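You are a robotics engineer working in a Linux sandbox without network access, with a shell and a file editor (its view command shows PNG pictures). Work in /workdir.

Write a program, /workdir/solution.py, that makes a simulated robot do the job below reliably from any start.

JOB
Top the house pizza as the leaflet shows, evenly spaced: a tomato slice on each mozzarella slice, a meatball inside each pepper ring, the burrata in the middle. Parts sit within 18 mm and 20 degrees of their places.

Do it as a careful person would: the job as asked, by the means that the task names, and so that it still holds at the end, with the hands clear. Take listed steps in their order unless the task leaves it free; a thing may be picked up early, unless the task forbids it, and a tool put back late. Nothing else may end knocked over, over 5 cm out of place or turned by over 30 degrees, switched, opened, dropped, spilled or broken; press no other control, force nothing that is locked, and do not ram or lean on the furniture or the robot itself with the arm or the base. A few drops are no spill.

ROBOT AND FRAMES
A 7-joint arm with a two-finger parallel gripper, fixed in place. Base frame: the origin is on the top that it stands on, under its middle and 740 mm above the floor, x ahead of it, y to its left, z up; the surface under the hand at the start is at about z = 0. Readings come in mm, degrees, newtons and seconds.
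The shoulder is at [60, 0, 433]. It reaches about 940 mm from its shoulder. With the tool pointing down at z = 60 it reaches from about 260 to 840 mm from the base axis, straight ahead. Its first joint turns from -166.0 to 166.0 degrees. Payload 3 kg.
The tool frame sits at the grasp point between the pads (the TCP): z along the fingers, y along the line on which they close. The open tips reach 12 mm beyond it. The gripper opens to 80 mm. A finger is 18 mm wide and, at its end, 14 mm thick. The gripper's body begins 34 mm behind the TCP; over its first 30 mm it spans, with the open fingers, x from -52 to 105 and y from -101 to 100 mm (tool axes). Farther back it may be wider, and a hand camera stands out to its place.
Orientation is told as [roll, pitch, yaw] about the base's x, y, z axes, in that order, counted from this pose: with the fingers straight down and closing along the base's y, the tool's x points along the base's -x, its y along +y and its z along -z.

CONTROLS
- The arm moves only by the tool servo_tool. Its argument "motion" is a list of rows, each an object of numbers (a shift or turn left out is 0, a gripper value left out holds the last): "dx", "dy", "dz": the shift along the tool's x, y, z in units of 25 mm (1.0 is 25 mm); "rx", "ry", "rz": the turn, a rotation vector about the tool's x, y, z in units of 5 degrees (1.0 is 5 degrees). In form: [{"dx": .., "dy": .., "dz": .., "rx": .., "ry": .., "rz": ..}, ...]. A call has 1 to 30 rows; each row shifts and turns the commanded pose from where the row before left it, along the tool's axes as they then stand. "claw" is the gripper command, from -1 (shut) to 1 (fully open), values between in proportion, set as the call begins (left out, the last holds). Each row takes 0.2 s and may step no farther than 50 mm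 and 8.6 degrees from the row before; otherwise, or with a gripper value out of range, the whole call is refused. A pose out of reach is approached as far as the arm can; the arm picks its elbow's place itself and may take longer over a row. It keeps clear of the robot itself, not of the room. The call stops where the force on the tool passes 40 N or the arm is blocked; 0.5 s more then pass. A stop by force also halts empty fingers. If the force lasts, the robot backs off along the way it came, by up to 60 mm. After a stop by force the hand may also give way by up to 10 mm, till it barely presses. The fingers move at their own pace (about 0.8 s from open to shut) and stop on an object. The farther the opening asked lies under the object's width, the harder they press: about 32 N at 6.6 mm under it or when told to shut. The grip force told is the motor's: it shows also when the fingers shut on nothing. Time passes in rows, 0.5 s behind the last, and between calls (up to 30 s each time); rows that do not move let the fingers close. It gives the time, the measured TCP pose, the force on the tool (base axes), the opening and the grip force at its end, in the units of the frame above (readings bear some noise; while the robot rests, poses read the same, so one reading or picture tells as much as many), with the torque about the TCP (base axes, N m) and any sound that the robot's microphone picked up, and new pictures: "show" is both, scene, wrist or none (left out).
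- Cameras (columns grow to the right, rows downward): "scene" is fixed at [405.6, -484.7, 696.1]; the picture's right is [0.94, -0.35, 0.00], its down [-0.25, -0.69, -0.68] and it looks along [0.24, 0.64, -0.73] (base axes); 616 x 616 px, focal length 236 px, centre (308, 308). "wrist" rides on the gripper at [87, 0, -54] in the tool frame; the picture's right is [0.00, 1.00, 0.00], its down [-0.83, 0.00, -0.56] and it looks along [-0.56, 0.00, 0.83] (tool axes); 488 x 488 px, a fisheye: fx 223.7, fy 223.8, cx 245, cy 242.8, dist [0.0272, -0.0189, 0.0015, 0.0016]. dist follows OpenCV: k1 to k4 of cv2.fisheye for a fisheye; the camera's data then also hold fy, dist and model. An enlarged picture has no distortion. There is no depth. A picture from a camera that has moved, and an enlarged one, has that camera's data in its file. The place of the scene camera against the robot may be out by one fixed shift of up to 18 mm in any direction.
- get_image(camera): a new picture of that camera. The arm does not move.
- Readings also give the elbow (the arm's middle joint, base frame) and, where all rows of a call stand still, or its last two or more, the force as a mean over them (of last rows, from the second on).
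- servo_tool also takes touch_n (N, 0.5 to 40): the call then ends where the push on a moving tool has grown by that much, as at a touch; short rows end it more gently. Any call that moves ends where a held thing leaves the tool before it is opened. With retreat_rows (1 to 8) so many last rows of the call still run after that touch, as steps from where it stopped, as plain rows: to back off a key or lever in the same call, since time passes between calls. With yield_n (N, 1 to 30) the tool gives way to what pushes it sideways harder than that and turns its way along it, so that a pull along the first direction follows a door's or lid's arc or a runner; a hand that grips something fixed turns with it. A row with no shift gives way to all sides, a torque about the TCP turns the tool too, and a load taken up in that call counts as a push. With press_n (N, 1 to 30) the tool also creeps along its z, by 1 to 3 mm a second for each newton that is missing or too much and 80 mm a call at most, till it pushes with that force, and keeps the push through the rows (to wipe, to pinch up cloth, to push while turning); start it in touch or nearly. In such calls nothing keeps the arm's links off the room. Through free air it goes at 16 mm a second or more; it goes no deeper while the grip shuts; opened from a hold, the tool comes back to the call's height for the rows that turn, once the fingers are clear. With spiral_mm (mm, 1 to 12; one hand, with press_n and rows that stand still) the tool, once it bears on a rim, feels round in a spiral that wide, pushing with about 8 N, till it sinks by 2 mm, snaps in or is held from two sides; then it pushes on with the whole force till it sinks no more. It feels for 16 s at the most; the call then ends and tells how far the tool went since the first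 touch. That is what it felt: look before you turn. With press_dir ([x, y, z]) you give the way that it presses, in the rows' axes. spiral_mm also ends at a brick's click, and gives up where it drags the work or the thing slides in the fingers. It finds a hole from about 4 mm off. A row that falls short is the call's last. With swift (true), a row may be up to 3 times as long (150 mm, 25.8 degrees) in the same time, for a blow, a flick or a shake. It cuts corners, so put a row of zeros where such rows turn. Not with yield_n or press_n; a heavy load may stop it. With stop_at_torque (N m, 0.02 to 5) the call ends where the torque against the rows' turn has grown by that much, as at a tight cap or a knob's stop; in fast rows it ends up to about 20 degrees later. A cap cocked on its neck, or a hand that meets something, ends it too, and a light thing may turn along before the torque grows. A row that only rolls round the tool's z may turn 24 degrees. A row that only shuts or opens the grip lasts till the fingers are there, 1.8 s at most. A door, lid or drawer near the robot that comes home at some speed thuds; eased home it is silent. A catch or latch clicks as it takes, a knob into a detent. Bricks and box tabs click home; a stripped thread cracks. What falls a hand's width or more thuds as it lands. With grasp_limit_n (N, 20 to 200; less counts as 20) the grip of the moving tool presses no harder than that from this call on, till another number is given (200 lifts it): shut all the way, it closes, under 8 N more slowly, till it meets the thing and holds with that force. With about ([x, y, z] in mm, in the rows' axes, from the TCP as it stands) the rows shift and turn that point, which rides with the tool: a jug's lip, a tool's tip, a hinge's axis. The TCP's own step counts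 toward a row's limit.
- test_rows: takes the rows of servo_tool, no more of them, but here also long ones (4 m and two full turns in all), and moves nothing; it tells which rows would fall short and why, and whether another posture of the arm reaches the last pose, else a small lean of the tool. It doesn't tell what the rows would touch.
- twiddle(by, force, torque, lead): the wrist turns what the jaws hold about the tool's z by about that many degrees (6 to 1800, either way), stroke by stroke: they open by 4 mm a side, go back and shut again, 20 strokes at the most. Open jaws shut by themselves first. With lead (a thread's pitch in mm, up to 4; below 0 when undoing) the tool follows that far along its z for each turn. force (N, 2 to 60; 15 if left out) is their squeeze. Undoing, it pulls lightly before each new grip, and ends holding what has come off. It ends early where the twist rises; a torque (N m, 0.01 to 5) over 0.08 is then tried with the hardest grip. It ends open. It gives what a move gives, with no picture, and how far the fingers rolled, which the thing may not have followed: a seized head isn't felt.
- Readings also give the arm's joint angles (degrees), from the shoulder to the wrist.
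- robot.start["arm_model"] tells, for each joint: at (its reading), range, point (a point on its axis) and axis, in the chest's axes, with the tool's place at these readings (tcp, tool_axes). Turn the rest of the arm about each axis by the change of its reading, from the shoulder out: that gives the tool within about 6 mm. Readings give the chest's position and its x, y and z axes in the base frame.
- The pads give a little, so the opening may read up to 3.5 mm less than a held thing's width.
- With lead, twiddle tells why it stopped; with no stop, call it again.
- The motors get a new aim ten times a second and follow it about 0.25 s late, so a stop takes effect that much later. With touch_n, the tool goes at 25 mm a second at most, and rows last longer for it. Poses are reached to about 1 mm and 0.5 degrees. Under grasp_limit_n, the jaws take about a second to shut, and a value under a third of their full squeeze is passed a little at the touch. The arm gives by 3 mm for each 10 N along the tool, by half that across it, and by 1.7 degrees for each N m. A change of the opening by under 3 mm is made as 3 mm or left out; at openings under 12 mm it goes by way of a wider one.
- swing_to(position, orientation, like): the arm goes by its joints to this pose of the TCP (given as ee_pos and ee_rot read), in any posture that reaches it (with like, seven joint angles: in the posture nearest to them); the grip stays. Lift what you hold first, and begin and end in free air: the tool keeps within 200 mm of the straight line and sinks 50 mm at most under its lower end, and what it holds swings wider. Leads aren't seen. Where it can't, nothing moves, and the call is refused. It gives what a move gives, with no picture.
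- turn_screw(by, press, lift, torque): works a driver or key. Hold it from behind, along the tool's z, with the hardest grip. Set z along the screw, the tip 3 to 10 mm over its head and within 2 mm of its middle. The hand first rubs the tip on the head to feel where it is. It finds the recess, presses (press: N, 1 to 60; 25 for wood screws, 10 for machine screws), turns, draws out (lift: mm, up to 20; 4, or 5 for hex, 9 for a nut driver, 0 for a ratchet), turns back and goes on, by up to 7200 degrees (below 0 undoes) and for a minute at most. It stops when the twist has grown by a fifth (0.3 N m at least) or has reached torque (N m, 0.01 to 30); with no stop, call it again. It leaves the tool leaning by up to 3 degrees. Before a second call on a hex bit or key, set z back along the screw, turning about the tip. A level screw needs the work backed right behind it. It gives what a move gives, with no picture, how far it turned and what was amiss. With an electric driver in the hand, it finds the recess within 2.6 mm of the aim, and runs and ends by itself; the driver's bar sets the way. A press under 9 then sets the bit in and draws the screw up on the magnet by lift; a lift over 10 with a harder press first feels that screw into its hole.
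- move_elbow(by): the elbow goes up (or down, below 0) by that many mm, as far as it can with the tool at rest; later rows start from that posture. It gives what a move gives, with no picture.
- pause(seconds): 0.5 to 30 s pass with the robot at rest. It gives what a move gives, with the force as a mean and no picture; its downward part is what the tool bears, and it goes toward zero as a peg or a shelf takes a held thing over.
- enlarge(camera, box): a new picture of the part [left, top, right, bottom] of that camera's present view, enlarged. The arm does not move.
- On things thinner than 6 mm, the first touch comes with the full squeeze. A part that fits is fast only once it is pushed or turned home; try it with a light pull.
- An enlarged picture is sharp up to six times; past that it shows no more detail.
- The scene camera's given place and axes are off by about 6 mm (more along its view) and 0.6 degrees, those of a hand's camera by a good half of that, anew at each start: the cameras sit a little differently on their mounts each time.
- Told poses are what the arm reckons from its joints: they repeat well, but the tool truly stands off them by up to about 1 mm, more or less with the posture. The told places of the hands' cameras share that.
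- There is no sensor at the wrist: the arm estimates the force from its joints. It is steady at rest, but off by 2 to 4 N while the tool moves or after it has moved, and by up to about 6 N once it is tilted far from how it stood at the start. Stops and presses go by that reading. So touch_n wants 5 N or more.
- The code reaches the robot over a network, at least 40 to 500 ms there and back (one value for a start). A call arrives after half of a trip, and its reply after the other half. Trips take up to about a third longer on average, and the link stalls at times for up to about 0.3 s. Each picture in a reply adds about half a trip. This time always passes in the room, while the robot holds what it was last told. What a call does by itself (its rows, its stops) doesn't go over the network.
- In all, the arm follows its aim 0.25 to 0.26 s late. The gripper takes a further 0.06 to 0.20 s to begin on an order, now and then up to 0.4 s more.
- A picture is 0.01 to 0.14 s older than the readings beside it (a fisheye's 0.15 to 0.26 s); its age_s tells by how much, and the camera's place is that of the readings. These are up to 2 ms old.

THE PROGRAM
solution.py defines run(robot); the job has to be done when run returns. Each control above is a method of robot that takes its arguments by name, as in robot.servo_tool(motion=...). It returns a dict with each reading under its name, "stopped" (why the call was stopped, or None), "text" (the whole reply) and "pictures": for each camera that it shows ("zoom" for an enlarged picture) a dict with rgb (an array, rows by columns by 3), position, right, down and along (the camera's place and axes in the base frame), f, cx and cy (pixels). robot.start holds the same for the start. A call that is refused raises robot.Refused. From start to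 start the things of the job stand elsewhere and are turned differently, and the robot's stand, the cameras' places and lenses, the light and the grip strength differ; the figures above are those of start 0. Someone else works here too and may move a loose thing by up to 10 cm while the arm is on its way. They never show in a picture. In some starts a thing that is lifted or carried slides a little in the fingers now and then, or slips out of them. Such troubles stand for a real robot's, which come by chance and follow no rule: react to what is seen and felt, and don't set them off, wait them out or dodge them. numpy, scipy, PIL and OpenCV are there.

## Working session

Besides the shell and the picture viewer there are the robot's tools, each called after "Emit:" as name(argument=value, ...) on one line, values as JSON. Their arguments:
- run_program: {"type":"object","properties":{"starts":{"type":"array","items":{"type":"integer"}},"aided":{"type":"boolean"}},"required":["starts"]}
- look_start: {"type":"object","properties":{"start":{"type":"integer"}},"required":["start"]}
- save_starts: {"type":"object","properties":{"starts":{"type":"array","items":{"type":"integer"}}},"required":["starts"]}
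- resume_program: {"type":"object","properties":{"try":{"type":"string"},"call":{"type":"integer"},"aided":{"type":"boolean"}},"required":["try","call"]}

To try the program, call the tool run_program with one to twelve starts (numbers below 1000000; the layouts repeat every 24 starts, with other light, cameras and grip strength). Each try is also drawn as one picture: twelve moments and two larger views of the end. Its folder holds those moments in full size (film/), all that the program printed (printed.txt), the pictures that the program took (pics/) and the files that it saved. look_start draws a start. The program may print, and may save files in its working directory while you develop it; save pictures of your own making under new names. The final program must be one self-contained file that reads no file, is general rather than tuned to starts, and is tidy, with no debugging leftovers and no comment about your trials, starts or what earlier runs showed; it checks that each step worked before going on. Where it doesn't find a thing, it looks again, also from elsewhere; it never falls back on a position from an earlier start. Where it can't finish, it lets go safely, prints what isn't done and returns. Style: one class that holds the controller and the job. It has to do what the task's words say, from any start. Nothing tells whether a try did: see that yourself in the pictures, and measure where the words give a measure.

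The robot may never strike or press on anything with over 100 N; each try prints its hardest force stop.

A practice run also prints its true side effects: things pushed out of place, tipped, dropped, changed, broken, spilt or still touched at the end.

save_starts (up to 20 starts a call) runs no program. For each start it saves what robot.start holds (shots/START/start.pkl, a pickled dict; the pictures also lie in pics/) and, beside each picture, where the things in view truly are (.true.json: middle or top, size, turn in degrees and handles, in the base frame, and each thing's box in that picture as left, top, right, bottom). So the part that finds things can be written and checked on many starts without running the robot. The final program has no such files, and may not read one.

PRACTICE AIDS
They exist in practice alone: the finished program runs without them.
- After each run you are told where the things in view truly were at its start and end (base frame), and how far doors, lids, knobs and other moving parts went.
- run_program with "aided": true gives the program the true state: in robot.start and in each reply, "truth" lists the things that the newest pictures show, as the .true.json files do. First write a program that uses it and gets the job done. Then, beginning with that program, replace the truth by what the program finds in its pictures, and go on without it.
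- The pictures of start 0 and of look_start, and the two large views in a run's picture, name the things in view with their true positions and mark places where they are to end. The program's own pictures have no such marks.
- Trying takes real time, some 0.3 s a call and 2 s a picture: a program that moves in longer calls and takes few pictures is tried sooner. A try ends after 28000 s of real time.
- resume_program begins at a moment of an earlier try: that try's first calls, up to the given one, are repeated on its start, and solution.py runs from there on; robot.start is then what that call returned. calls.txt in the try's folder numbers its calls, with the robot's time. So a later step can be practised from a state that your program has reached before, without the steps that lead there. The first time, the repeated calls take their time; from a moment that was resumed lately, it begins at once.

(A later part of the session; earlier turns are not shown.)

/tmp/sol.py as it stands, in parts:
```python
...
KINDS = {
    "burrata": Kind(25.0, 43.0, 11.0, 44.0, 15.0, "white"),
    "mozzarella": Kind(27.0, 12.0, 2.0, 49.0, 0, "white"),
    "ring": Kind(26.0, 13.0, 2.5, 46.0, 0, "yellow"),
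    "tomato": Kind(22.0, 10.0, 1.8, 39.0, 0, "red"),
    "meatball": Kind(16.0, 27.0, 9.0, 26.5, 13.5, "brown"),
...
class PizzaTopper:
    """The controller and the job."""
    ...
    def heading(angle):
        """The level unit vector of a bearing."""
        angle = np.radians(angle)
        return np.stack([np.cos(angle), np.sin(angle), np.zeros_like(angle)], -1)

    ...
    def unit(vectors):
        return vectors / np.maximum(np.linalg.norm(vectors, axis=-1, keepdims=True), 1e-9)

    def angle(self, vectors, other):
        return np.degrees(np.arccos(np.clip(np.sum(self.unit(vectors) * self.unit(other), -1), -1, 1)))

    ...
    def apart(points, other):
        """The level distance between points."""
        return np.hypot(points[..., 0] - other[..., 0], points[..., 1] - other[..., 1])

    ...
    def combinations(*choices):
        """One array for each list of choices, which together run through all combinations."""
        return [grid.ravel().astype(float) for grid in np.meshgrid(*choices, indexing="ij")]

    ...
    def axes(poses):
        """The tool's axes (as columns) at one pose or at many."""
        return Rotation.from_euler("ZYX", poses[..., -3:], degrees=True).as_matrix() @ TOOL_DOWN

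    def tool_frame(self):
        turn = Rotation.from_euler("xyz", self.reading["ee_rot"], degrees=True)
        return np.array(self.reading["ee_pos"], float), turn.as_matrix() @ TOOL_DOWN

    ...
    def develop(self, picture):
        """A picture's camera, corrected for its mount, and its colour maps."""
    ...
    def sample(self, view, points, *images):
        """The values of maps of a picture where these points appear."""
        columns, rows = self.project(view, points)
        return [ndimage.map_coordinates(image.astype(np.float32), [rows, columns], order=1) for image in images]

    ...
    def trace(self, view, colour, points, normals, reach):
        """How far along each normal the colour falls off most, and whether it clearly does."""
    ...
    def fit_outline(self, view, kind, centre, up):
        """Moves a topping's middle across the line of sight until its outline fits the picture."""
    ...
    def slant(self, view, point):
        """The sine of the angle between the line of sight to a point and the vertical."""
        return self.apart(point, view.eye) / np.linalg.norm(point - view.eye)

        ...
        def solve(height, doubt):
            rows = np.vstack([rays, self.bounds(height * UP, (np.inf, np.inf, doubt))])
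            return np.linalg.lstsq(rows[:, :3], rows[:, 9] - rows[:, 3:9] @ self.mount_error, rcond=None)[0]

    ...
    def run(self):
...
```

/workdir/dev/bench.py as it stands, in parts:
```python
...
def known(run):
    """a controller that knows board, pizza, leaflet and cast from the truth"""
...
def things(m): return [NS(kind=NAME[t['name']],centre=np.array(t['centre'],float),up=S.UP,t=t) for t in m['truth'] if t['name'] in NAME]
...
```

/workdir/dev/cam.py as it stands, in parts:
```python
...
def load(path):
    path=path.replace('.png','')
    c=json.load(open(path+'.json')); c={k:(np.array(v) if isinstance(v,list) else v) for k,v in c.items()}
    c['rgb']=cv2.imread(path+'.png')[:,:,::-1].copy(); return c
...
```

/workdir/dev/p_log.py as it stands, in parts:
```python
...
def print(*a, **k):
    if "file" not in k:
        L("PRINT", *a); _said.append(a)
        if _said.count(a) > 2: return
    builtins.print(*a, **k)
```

View /workdir/dev/m.png

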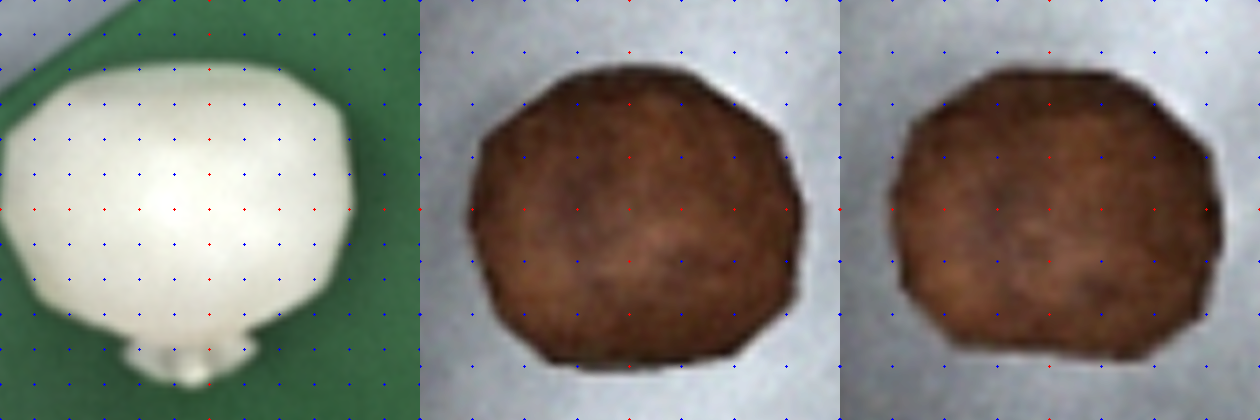

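```bash
cd /workdir/dev; cat > lie.py <<'E'
from bench import *
import multiprocessing as mp
PROF={'burrata':((15.5,0),(24,6.5),(25,18),(20.5,31),(9.5,40),(3,43)),'meatball':((9.3,0),(14.5,5),(16,13),(14.2,20.5),(6,26.5)),'mozzarella':((27,0),(27,12))}
def work(run):
    c,M=known(run); out=[]
    for m in M:
        if m['tag']=='survey': continue
        v=None
        for t in things(m):
            if t.kind not in PROF: continue
            c.reading=m; p,A=c.tool_frame(); h=m['held']
            if np.linalg.norm(t.centre-p)<30: continue
            if v is None: v=c.develop(cam.load(m['file']))
            d=np.linalg.norm(t.centre-v.eye)
            if d>280 or c.slant(v,t.centre)>0.76 or c.sample(v,t.centre[None],v.clear)[0]<0.5: continue
            f=c.fit_outline(v,t.kind,t.centre,S.UP)
            if f.fill<0.8 or f.seen<0.5: continue
            kind='meatball' if t.kind=='meatball' else 'burrata'; R=S.KINDS[kind].radius
            sight=c.unit(f.centre-v.eye); a=c.unit(np.cross(v.axes[:,1],sight)); fr=np.array([a,np.cross(sight,a)]); rose=c.heading(np.arange(0,360,7.5))[:,:2]; N=rose@fr
            off,us,seen=c.trace(v,S.KINDS[kind].colour,f.centre+0.92*R*N,N,0.4*R)
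            out.append(dict(run=run[-11:],n=m['n'],kind=t.kind,tilt=t.t.get('tilt') or 0,c=t.centre,d=d,slant=c.slant(v,t.centre),N=N,r=off+0.92*R,us=us,sup=f.support,onp=c.apart(t.centre,c.pizza)<137,relief=f.relief))
    return out
if __name__=='__main__':
    with mp.Pool(2) as P: R=sum(P.map(work,sorted(glob.glob('/workdir/runs/01[5-8]*')+glob.glob('/workdir/runs/'+(sys.argv[1] if sys.argv[1:] else 'x')+'*')),1),[])
    pickle.dump(R,open('/tmp/lie.pkl','wb')); print(len(R))
E
OMP_NUM_THREADS=1 python3 lie.py
cat > lie2.py <<'E'
from lie import *
R=pickle.load(open('/tmp/lie.pkl','rb')); c=S.PizzaTopper(NS(start={}))
k=np.arange(300); z=1-(2*k+1)/300; AX=np.vstack([S.UP,np.sqrt(1-z*z)[:,None]*c.heading(k*137.5)+z[:,None]*S.UP]); T=c.angle(AX,S.UP)
rose=c.heading(np.arange(0,360,7.5))[:,:2]
def model(kind,N,ax):
    r,h=np.transpose(PROF[kind]); h=h-S.KINDS[kind].height/2; cs=(ax@N.T)[...,None]
    sup=(r*np.sqrt(np.maximum(1-cs**2,0))+h*cs).max(-1)
    return (sup[:,None]/np.maximum(N@N.T,1e-3)).min(-1)
def costs(o,kind,ax,cap=1.5):
    us=o['us']; res=(o['r']-model(kind,o['N'],ax))[:,us]; D=np.c_[rose,np.ones(48)][us]
    P=np.linalg.solve(D.T@D+np.diag([0.1,0.1,10]),D.T); sol=np.zeros((len(ax),3))
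    for _ in range(6):
        e=res-sol@D.T; sol=(sol@D.T+np.clip(e,-cap,cap))@P.T
    e=res-sol@D.T
    return np.minimum(e**2,cap**2).sum(1)/48
if __name__=='__main__':
  for kind in PROF:
    for onp in (False,True):
        G=[]
        for o in R:
            if o['kind']!=kind or o['onp']!=onp or o['us'].sum()<30: continue
            ball='meatball' if kind=='meatball' else 'burrata'
            C=costs(o,ball,AX); up=C[T<30].min()
            if kind=='mozzarella': up=min(up,costs(o,kind,AX[:1])[0])
            side=np.where(T>55,C,9); g=up-side.min()
            if o['tilt']>40: print('  TIPPED',o['run'],o['n'],kind,o['tilt'],f"d{o['d']:.0f} sl{o['slant']:.2f} up {up:.2f} side {side.min():.2f} at {T[side.argmin()]:.0f}",AX[side.argmin()].round(2),'opp',round(C[AX@AX[side.argmin()]<-0.7].min(),2),'mozz',costs(o,'mozzarella',AX[:1])[0].round(2),'sup',round(o['sup'],2))
            else: G.append((g,up,o['d'],o['slant'],o['run'],o['n'],T[side.argmin()],o['tilt'],o['us'].sum()))
        G.sort(reverse=True); g=np.array([x[0] for x in G])
        print(kind,'on pizza' if onp else 'off',len(G),'gain pct',np.percentile(g,[10,50,90,99]).round(2),'up',np.percentile([x[1] for x in G],[50,90,99]).round(2))
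        for x in G[:3]: print('      ',[round(float(v),2) if not isinstance(v,str) else v for v in x])
E
OMP_NUM_THREADS=1 python3 lie2.py
```

```text
1756
  TIPPED /018_start2 16 burrata 109 d176 sl0.02 up 1.26 side 0.65 at 103 [-0.17  0.96 -0.23] opp 1.2 mozz 1.29 sup 0.5
  TIPPED /018_start2 18 burrata 109 d237 sl0.23 up 1.04 side 0.55 at 69 [-0.2   0.91  0.36] opp 1.01 mozz 1.12 sup 0.71
  TIPPED /018_start2 33 burrata 109 d234 sl0.15 up 1.24 side 0.73 at 82 [-0.13  0.98  0.14] opp 1.2 mozz 1.27 sup 0.58
  TIPPED /018_start2 35 burrata 109 d257 sl0.44 up 1.29 side 0.98 at 127 [-0.17  0.78 -0.6 ] opp 1.06 mozz 1.28 sup 0.6
  TIPPED /018_start2 39 burrata 109 d250 sl0.39 up 0.57 side 0.28 at 90 [-0.26  0.97 -0.  ] opp 0.82 mozz 0.86 sup 0.88
burrata off 151 gain pct [0.   0.03 0.12 0.18] up [0.67 0.75 0.8 ]
       [0.27, 0.59, 169.22, 0.14, '/015_start4', 6.0, 115.47, 14.0, 48.0]
       [0.18, 0.77, 238.5, 0.0, '017_start29', 58.0, 65.38, 0.0, 48.0]
       [0.18, 0.79, 238.8, 0.0, '017_start29', 39.0, 65.38, 0.0, 48.0]
  TIPPED /018_start2 8 burrata 115 d162 sl0.70 up 0.62 side 0.63 at 88 [-0.74 -0.67  0.04] opp 0.77 mozz 0.91 sup 0.58
  TIPPED /018_start2 10 burrata 115 d266 sl0.57 up 1.18 side 0.95 at 106 [-0.48  0.83 -0.28] opp 1.03 mozz 1.76 sup 0.62
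  TIPPED /018_start2 13 burrata 115 d169 sl0.04 up 1.08 side 0.52 at 103 [-0.17  0.96 -0.23] opp 1.03 mozz 1.17 sup 0.65
  TIPPED /018_start2 14 burrata 115 d166 sl0.53 up 0.80 side 0.55 at 58 [-0.51  0.67  0.54] opp 0.98 mozz 1.47 sup 0.71
burrata on pizza 289 gain pct [-0.01  0.01  0.06  0.11] up [0.16 0.23 0.35]
       [0.12, 0.27, 188.61, 0.38, '017_start46', 44.0, 146.1, 0.0, 48.0]
       [0.12, 0.23, 188.34, 0.38, '018_start22', 20.0, 120.66, 0.0, 48.0]
       [0.11, 0.22, 188.89, 0.38, '/015_start1', 40.0, 59.34, 0.0, 48.0]
  TIPPED 016_start10 6 meatball 104 d207 sl0.42 up 0.24 side 0.18 at 147 [ 0.53  0.12 -0.84] opp 0.21 mozz 2.25 sup 1.0
  TIPPED 016_start10 7 meatball 104 d217 sl0.68 up 0.10 side 0.09 at 80 [ 0.98 -0.13  0.18] opp 0.1 mozz 2.25 sup 1.0
  TIPPED 016_start10 8 meatball 104 d216 sl0.68 up 0.12 side 0.09 at 75 [0.96 0.08 0.26] opp 0.11 mozz 2.25 sup 1.0
  TIPPED 016_start10 37 meatball 104 d232 sl0.67 up 0.13 side 0.12 at 80 [ 0.98 -0.13  0.18] opp 0.14 mozz 2.25 sup 1.0
  TIPPED 016_start10 64 meatball 104 d168 sl0.01 up 0.35 side 0.08 at 81 [-0.99 -0.04  0.15] opp 0.23 mozz 2.25 sup 0.88
  TIPPED 016_start10 65 meatball 104 d168 sl0.15 up 0.54 side 0.10 at 103 [-0.97 -0.09 -0.22] opp 0.43 mozz 2.25 sup 0.83
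meatball off 423 gain pct [-0.01  0.01  0.04  0.1 ] up [0.19 0.25 0.37]
       [0.17, 0.39, 278.63, 0.72, '/018_start5', 31.0, 77.88, 0.0, 31.0]
       [0.12, 0.17, 240.24, 0.74, '017_start69', 27.0, 74.34, 0.0, 30.0]
       [0.12, 0.5, 205.3, 0.6, '018_start14', 8.0, 63.26, 0.0, 48.0]
  TIPPED 016_start10 68 meatball 104 d197 sl0.01 up 0.86 side 0.56 at 94 [-1.    0.04 -0.08] opp 0.71 mozz 2.25 sup 0.75
  TIPPED 016_start10 72 meatball 104 d210 sl0.70 up 0.65 side 0.45 at 116 [-0.9  -0.   -0.44] opp 0.64 mozz 2.25 sup 0.85
  TIPPED 016_start10 73 meatball 104 d231 sl0.55 up 0.28 side 0.27 at 124 [-0.58  0.58 -0.56] opp 0.27 mozz 2.25 sup 0.96
  TIPPED 016_start10 78 meatball 104 d231 sl0.54 up 0.54 side 0.53 at 130 [-0.68 -0.36 -0.64] opp 0.51 mozz 2.25 sup 0.9
  TIPPED 016_start10 79 meatball 104 d254 sl0.28 up 0.63 side 0.51 at 96 [ 0.99  0.13 -0.1 ] opp 0.52 mozz 2.25 sup 0.9
meatball on pizza 95 gain pct [0.01 0.07 0.21 0.3 ] up [0.53 0.89 1.13]
       [0.42, 0.83, 224.97, 0.55, '018_start22', 60.0, 55.25, 0.0, 48.0]
       [0.29, 0.72, 229.72, 0.54, '/016_start8', 71.0, 61.97, 0.0, 48.0]
       [0.27, 0.59, 230.62, 0.54, '/015_start1', 70.0, 59.78, 0.0, 48.0]
mozzarella off 208 gain pct [-0.55 -0.12  0.03  0.15] up [0.28 0.68 1.19]
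       [0.24, 1.52, 231.86, 0.53, '018_start14', 6.0, 69.51, 0.0, 48.0]
       [0.2, 1.48, 231.81, 0.53, '018_start14', 5.0, 58.44, 0.0, 48.0]
       [0.15, 0.41, 171.45, 0.38, '018_start14', 12.0, 145.42, 0.0, 48.0]
mozzarella on pizza 471 gain pct [-0.3  -0.06  0.08  0.19] up [0.44 0.83 1.23]
       [0.57, 1.54, 264.12, 0.27, '018_start22', 61.0, 89.43, 0.0, 48.0]
       [0.44, 1.25, 263.81, 0.27, '017_start69', 78.0, 123.37, 0.0, 48.0]
       [0.32, 0.91, 204.16, 0.36, '018_start14', 26.0, 95.93, 0.0, 48.0]
```

```bash
cd /workdir/dev; cat > lie3.py <<'E'
from lie2 import *
im=np.full((760,1200,3),255,np.uint8)
def plot(o,x0,y0,kind,ax):
    C=costs(o,kind,ax); m=model(kind,o['N'],ax[[C.argmin()]])[0]; D=np.c_[rose]; e=o['r']-m; sh=np.linalg.lstsq(D[o['us']],e[o['us']],rcond=None)[0]; r=o['r']-D@sh
    R0=S.KINDS[kind].radius
    for v,col in((r,(0,0,255)),(m,(0,0,0))): cv2.polylines(im,[np.int32(np.c_[x0+np.arange(48)*6,y0-(v-R0)*14])],False,col,1,cv2.LINE_AA)
    cv2.putText(im,f"{o['run'][-7:]} {o['n']} {o['kind'][:4]} t{o['tilt']} sl{o['slant']:.2f} {C.min():.2f}",(x0,y0-45),0,0.4,(255,0,0),1)
rows=[[o for o in R if o['kind']=='burrata' and not o['onp'] and o['tilt']==0 and o['slant']<0.1 and o['d']<180][::3][:4],
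 [o for o in R if o['kind']=='burrata' and o['tilt']>40 and o['n'] in(13,16,18,39)],
 [o for o in R if o['kind']=='meatball' and not o['onp'] and o['tilt']==0 and o['slant']<0.1 and o['d']<180][::7][:4],
 [o for o in R if o['kind']=='meatball' and o['tilt']>40 and o['n'] in(64,65,68,6)]]
for i,row in enumerate(rows):
    for j,o in enumerate(row): plot(o,5+j*300,70+i*185,o['kind'],AX if o['tilt'] else AX[:1])
cv2.imwrite('m.png',im)
E
python3 lie3.py
```

```text
(no output)
```

View /workdir/dev/m.png

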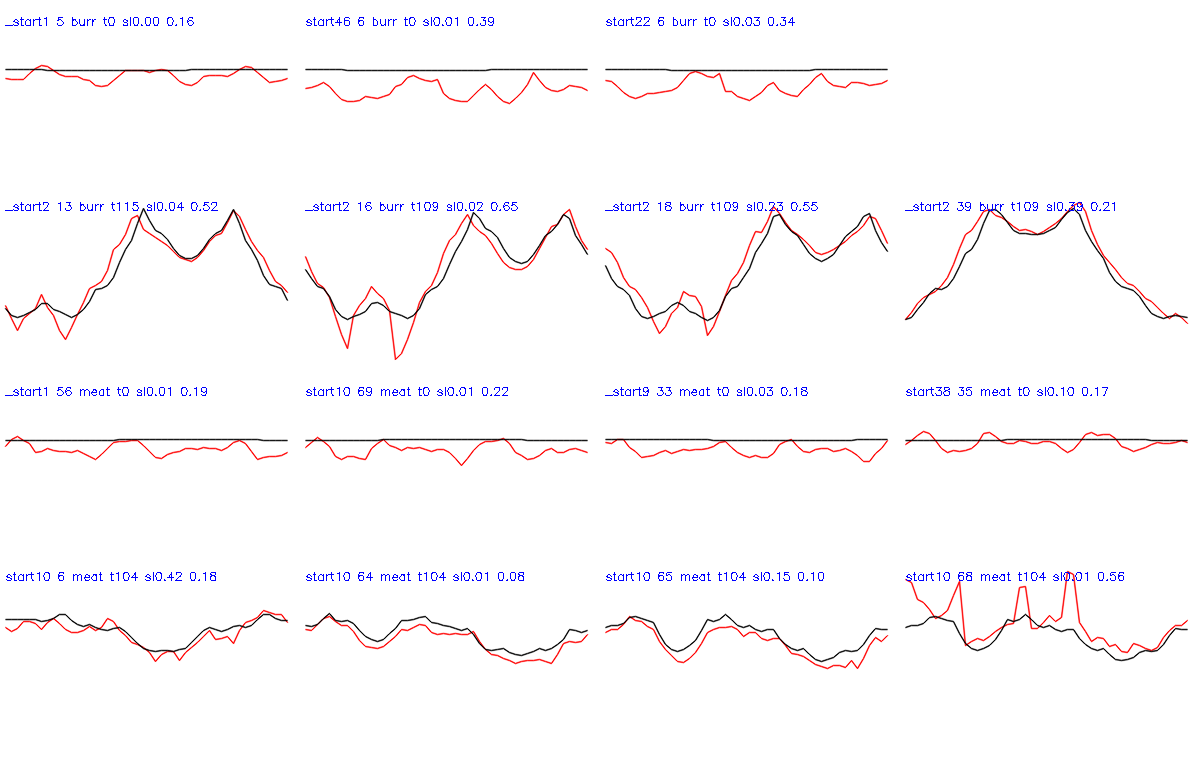

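```bash
cd /workdir/dev; cat > lie4.py <<'E'
from lie import *
R=pickle.load(open('/tmp/lie.pkl','rb')); c=S.PizzaTopper(NS(start={}))
ti,be=c.combinations((0,15,30,60,75,90,105,120,135),range(0,360,10)); AX=np.sin(np.radians(ti))[:,None]*c.heading(be)+np.cos(np.radians(ti))[:,None]*S.UP; T=ti
rose=c.heading(np.arange(0,360,7.5))[:,:2]
def model(kind,N,ax):
    r,h=np.transpose(PROF[kind]); h=h-S.KINDS[kind].height/2; cs=(ax@N.T)[...,None]
    sup=(r*np.sqrt(np.maximum(1-cs**2,0))+h*cs).max(-1)
    out=(sup[:,None]/np.maximum(N@N.T,1e-3)).min(-1)
    return out
def costs(o,kind,ax,cap):
    us=o['us']; res=((o['r']-model(kind,o['N'],ax))/S.KINDS[kind].radius/cap)[:,us]; D=np.c_[rose,np.ones(48)][us]
    H=D@np.linalg.pinv(D); e=res-res@H
    for _ in range(6): e=e-np.clip(e,-1,1)@H
    return np.minimum(e**2,1).mean(1)
for cap in (0.05,0.08):
  print('CAP',cap)
  for kind in PROF:
    for onp in (False,True):
        G=[];TT=[]
        for o in R:
            if o['kind']!=kind or o['onp']!=onp or o['us'].sum()<38 or o['slant']>0.45 or o['d']>260: continue
            ball='meatball' if kind=='meatball' else 'burrata'
            C=costs(o,ball,AX,cap); up=C[T<35].min()
            if ball=='burrata': up=min(up,costs(o,'mozzarella',AX[:1],cap)[0])
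            side=np.where(T>55,C,9); g=up-side.min()
            if o['tilt']>40: TT.append(f"{g:.2f}(sl{o['slant']:.1f} t{T[side.argmin()]:.0f} opp{C[(AX@AX[side.argmin()]<-0.7)].min()-side.min():.2f})")
            else: G.append(g)
        print(' ',kind,'on' if onp else 'off',len(G),np.percentile(G,[50,90,99,100]).round(2),*TT)
E
OMP_NUM_THREADS=1 python3 lie4.py
```

```text
CAP 0.05
  burrata off 148 [-0.08 -0.02  0.02  0.08] 0.25(sl0.0 t105 opp0.23) 0.18(sl0.2 t90 opp0.18) 0.23(sl0.1 t105 opp0.19) 0.13(sl0.4 t105 opp0.07) 0.03(sl0.4 t105 opp0.23)
  burrata on 233 [-0.02  0.01  0.04  0.05] 0.21(sl0.0 t105 opp0.24)
  meatball off 240 [-0.01  0.02  0.05  0.07] -0.01(sl0.4 t105 opp0.00) 0.15(sl0.0 t105 opp0.11) 0.27(sl0.2 t105 opp0.18)
  meatball on 65 [0.04 0.1  0.17 0.18] 0.07(sl0.0 t90 opp0.03) 0.04(sl0.3 t75 opp0.02)
  mozzarella off 94 [-0.04 -0.01  0.    0.01]
  mozzarella on 198 [-0.04  0.01  0.05  0.06]
CAP 0.08
  burrata off 148 [-0.03  0.    0.02  0.04] 0.25(sl0.0 t105 opp0.22) 0.17(sl0.2 t90 opp0.21) 0.23(sl0.1 t90 opp0.18) 0.15(sl0.4 t105 opp0.10) 0.01(sl0.4 t105 opp0.17)
  burrata on 233 [-0.01  0.    0.02  0.02] 0.19(sl0.0 t105 opp0.23)
  meatball off 240 [-0.    0.    0.02  0.02] -0.00(sl0.4 t75 opp0.00) 0.12(sl0.0 t105 opp0.07) 0.21(sl0.2 t105 opp0.18)
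  meatball on 65 [0.01 0.09 0.14 0.14] 0.08(sl0.0 t90 opp0.04) 0.05(sl0.3 t75 opp0.01)
  mozzarella off 94 [-0.02 -0.    0.    0.01]
  mozzarella on 198 [-0.02  0.    0.03  0.04]
```

```bash
cd /workdir; grep -nE "stop:|straighten|PRINT|> look_at" runs/018_start2/log.txt | sed 's/  */ /g' | cut -c1-210 | sed -n 8,48p; grep -h "straighten" runs/01[6-8]*/log.txt | sed 's/  */ /g' | cut -c1-150 | shuf -n 8 --random-source=/bin/ls;  grep -c "straighten" runs/018*/log.txt
```

```text
57: straighten [38, -1, -31, 161, -1, 20, -72] -> [38, -1, -31, 161, -2, 20, -72] [429.7, 43.5, 208.7, 80.2, 0.1, 0.0] None 2.1 0.2
60: > look_at ([427.0, 280.3, 23.0], 60.0, 240.0) t=83.3
67: > look_at ([440.5, 185.3, 44.5], 31.0) t=89.8
94: > look_at ([402.9, 92.6, 18.0]) t=133.0
98: > look_at ([427.0, 280.3, 23.0], 60.0, 240.0) t=135.3
102: > look_at ([452.2, 71.0, 23.0], 60.0, 240.0) t=138.5
105: > look_at ([210.8, 310.5, 23.0], 60.0, 240.0) t=141.9
108: > look_at ([635.3, 255.6, 23.0], 60.0, 240.0) t=147.0
111: > look_at ([269.1, -113.5, 23.0], 60.0, 240.0) t=152.6
113: straighten [13, -2, -29, 165, -22, 35, -15] -> [-20, -2, 5, 165, -20, 35, -16] [328.1, -90.8, 183.3, 19.7, 20.2, -0.3] None 2.4 0.3
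115: > look_at ([393.9, 495.1, 23.0], 60.0, 240.0) t=160.9
117: straighten [14, 16, 28, 129, -7, 44, 26] -> [40, 14, 2, 129, 3, 44, 20] [441.6, 346.4, 247.0, 19.7, 7.1, -0.2] None 1.7 0.6
119: > look_at ([27.7, 125.9, 23.0], 60.0, 240.0) t=170.0
122: > look_at ([818.4, 440.2, 23.0], 60.0, 240.0) t=176.3
124: straighten [70, 17, -34, 122, 13, 44, -126] -> [36, 14, 1, 122, -1, 44, -116] [515.1, 342.4, 292.5, 153.6, 0.2, -0.1] None 1.9 0.1
126: > look_at ([577.0, 679.7, 23.0], 60.0, 240.0) t=186.3
130:PRINT Setback: a burrata is not to be found.
133: > look_at ([404.5, 319.3, 23.0], 60.0, 240.0) t=192.5
136: > look_at ([554.5, 718.6, 23.0], 60.0, 240.0) t=197.8
139: > look_at ([371.4, 534.0, 23.0], 60.0, 240.0) t=203.2
142: > look_at ([795.9, 479.2, 23.0], 60.0, 240.0) t=207.7
145: > look_at ([612.8, 294.6, 23.0], 60.0, 240.0) t=212.6
148: > look_at ([188.3, 349.5, 23.0], 60.0, 240.0) t=216.2
150: straighten [54, -41, 29, 162, 21, 57, -134] -> [81, -36, 0, 163, 0, 54, -118] [106.3, 320.8, 368.3, 199.5, 0.0, 0.2] None 1.7 0.6
152: > look_at ([429.7, 110.0, 23.0], 60.0, 240.0) t=223.3
155: > look_at ([5.2, 164.9, 23.0], 60.0, 240.0) t=228.6
157: stop: [-108.8, 297.0, 287.9, 196.4, -0.2, 0.1] [163.6, -30.5, -50.7, 163.6, -35.1, 42.6, -51.9] [0.1, 0.5, 2.2]
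158: straighten [164, -30, -51, 164, -35, 43, -52] -> [164, -31, -51, 164, -35, 42, -52] [-108.4, 297.3, 287.9, 196.4, -0.3, 0.1] None 1.2 0.5
159: stop: [-108.4, 297.3, 287.9, 196.4, -0.3, 0.1] [163.5, -30.6, -50.8, 163.6, -35.1, 42.5, -52.1] [0.2, 0.4, 2.3]
161:PRINT Setback: the arm did not arrive (None).
162: > look_at ([246.6, -74.6, 23.0], 60.0, 240.0) t=239.4
165:PRINT Setback: there is no clear path.
167:PRINT Setback: a burrata is not to be found.
168: stop: [-108.4, 297.3, 287.9, 196.4, -0.3, 0.1] [163.5, -30.6, -50.8, 163.6, -35.1, 42.5, -52.1] [0.1, 0.6, 2.3]
171: > look_at ([382.0, 202.4, 23.0], 60.0, 240.0) t=241.1
173: stop: [46.4, 333.5, 318.6, 187.5, -0.6, -0.1] [137.5, -40.3, -50.7, 162.9, -38.5, 52.3, -67.1] [-0.6, 0.6, 2.1]
174: straighten [138, -40, -51, 163, -38, 52, -67] -> [83, -28, 10, 165, 8, 43, -101] [46.4, 333.7, 318.6, 187.6, -0.5, 0.0] None 2.6 0.2
176: > look_at ([-17.3, 48.0, 23.0], 60.0, 240.0) t=250.9
179:PRINT Setback: the arm did not arrive (None).
180: > look_at ([165.8, 232.5, 23.0], 60.0, 240.0) t=259.9
183: > look_at ([348.9, 417.1, 23.0], 60.0, 240.0) t=265.6
 straighten [50, 54, 26, 85, -29, 48, -108] -> [69, 49, 2, 87, -3, 44, -122] [290.9, 669.6, 150.0, 194.6, 0.3, -0.2] None 1.6 0.2
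 straighten [11, 44, 24, 102, -26, 40, -42] -> [32, 40, 2, 103, -2, 37, -57] [601.6, 360.0, 153.9, 91.8, 0.1] None 1.6 0.3
 straighten [30, 3, -35, 157, 5, 20, -10] -> [-5, 2, -1, 157, 1, 20, -7] [453.4, -41.9, 209.0, 0.1, -0.3, 0.2] None 2.0 0.4
 straighten [54, 33, -20, 129, 30, 22, 57] -> [31, 30, 0, 131, 1, 19, 77] [510.8, 265.1, 123.0, -48.0, 0.3, 0.2] None 1.5 0.7
 straighten [30, 19, 4, 164, 29, -3, -55] -> [27, 18, -1, 165, 0, -3, -33] [350.4, 146.1, 112.6, 60.2, 0.2, 0.0] None 1.6 0.2
 straighten [12, 54, 22, 84, -26, 47, -156] -> [28, 51, 2, 85, -3, 44, -169] [677.0, 352.5, 140.7, 199.8, 0.1, 0.1] None 1.7 0.6
 straighten [63, 52, -35, 100, 3, 56, -52] -> [43, 46, -12, 100, -19, 58, -38] [591.0, 255.8, 125.0, 83.9, 31.8, -0.5] None 1.8 0.6
 straighten [62, 14, -8, 164, 39, 3, -25] -> [46, 13, -3, 167, 0, 1, 4] [295.2, 222.0, 132.4, 39.9, 0.2] None 1.8 0.7
runs/018_start14/log.txt:13
runs/018_start2/log.txt:9
runs/018_start22/log.txt:6
runs/018_start5/log.txt:5
```

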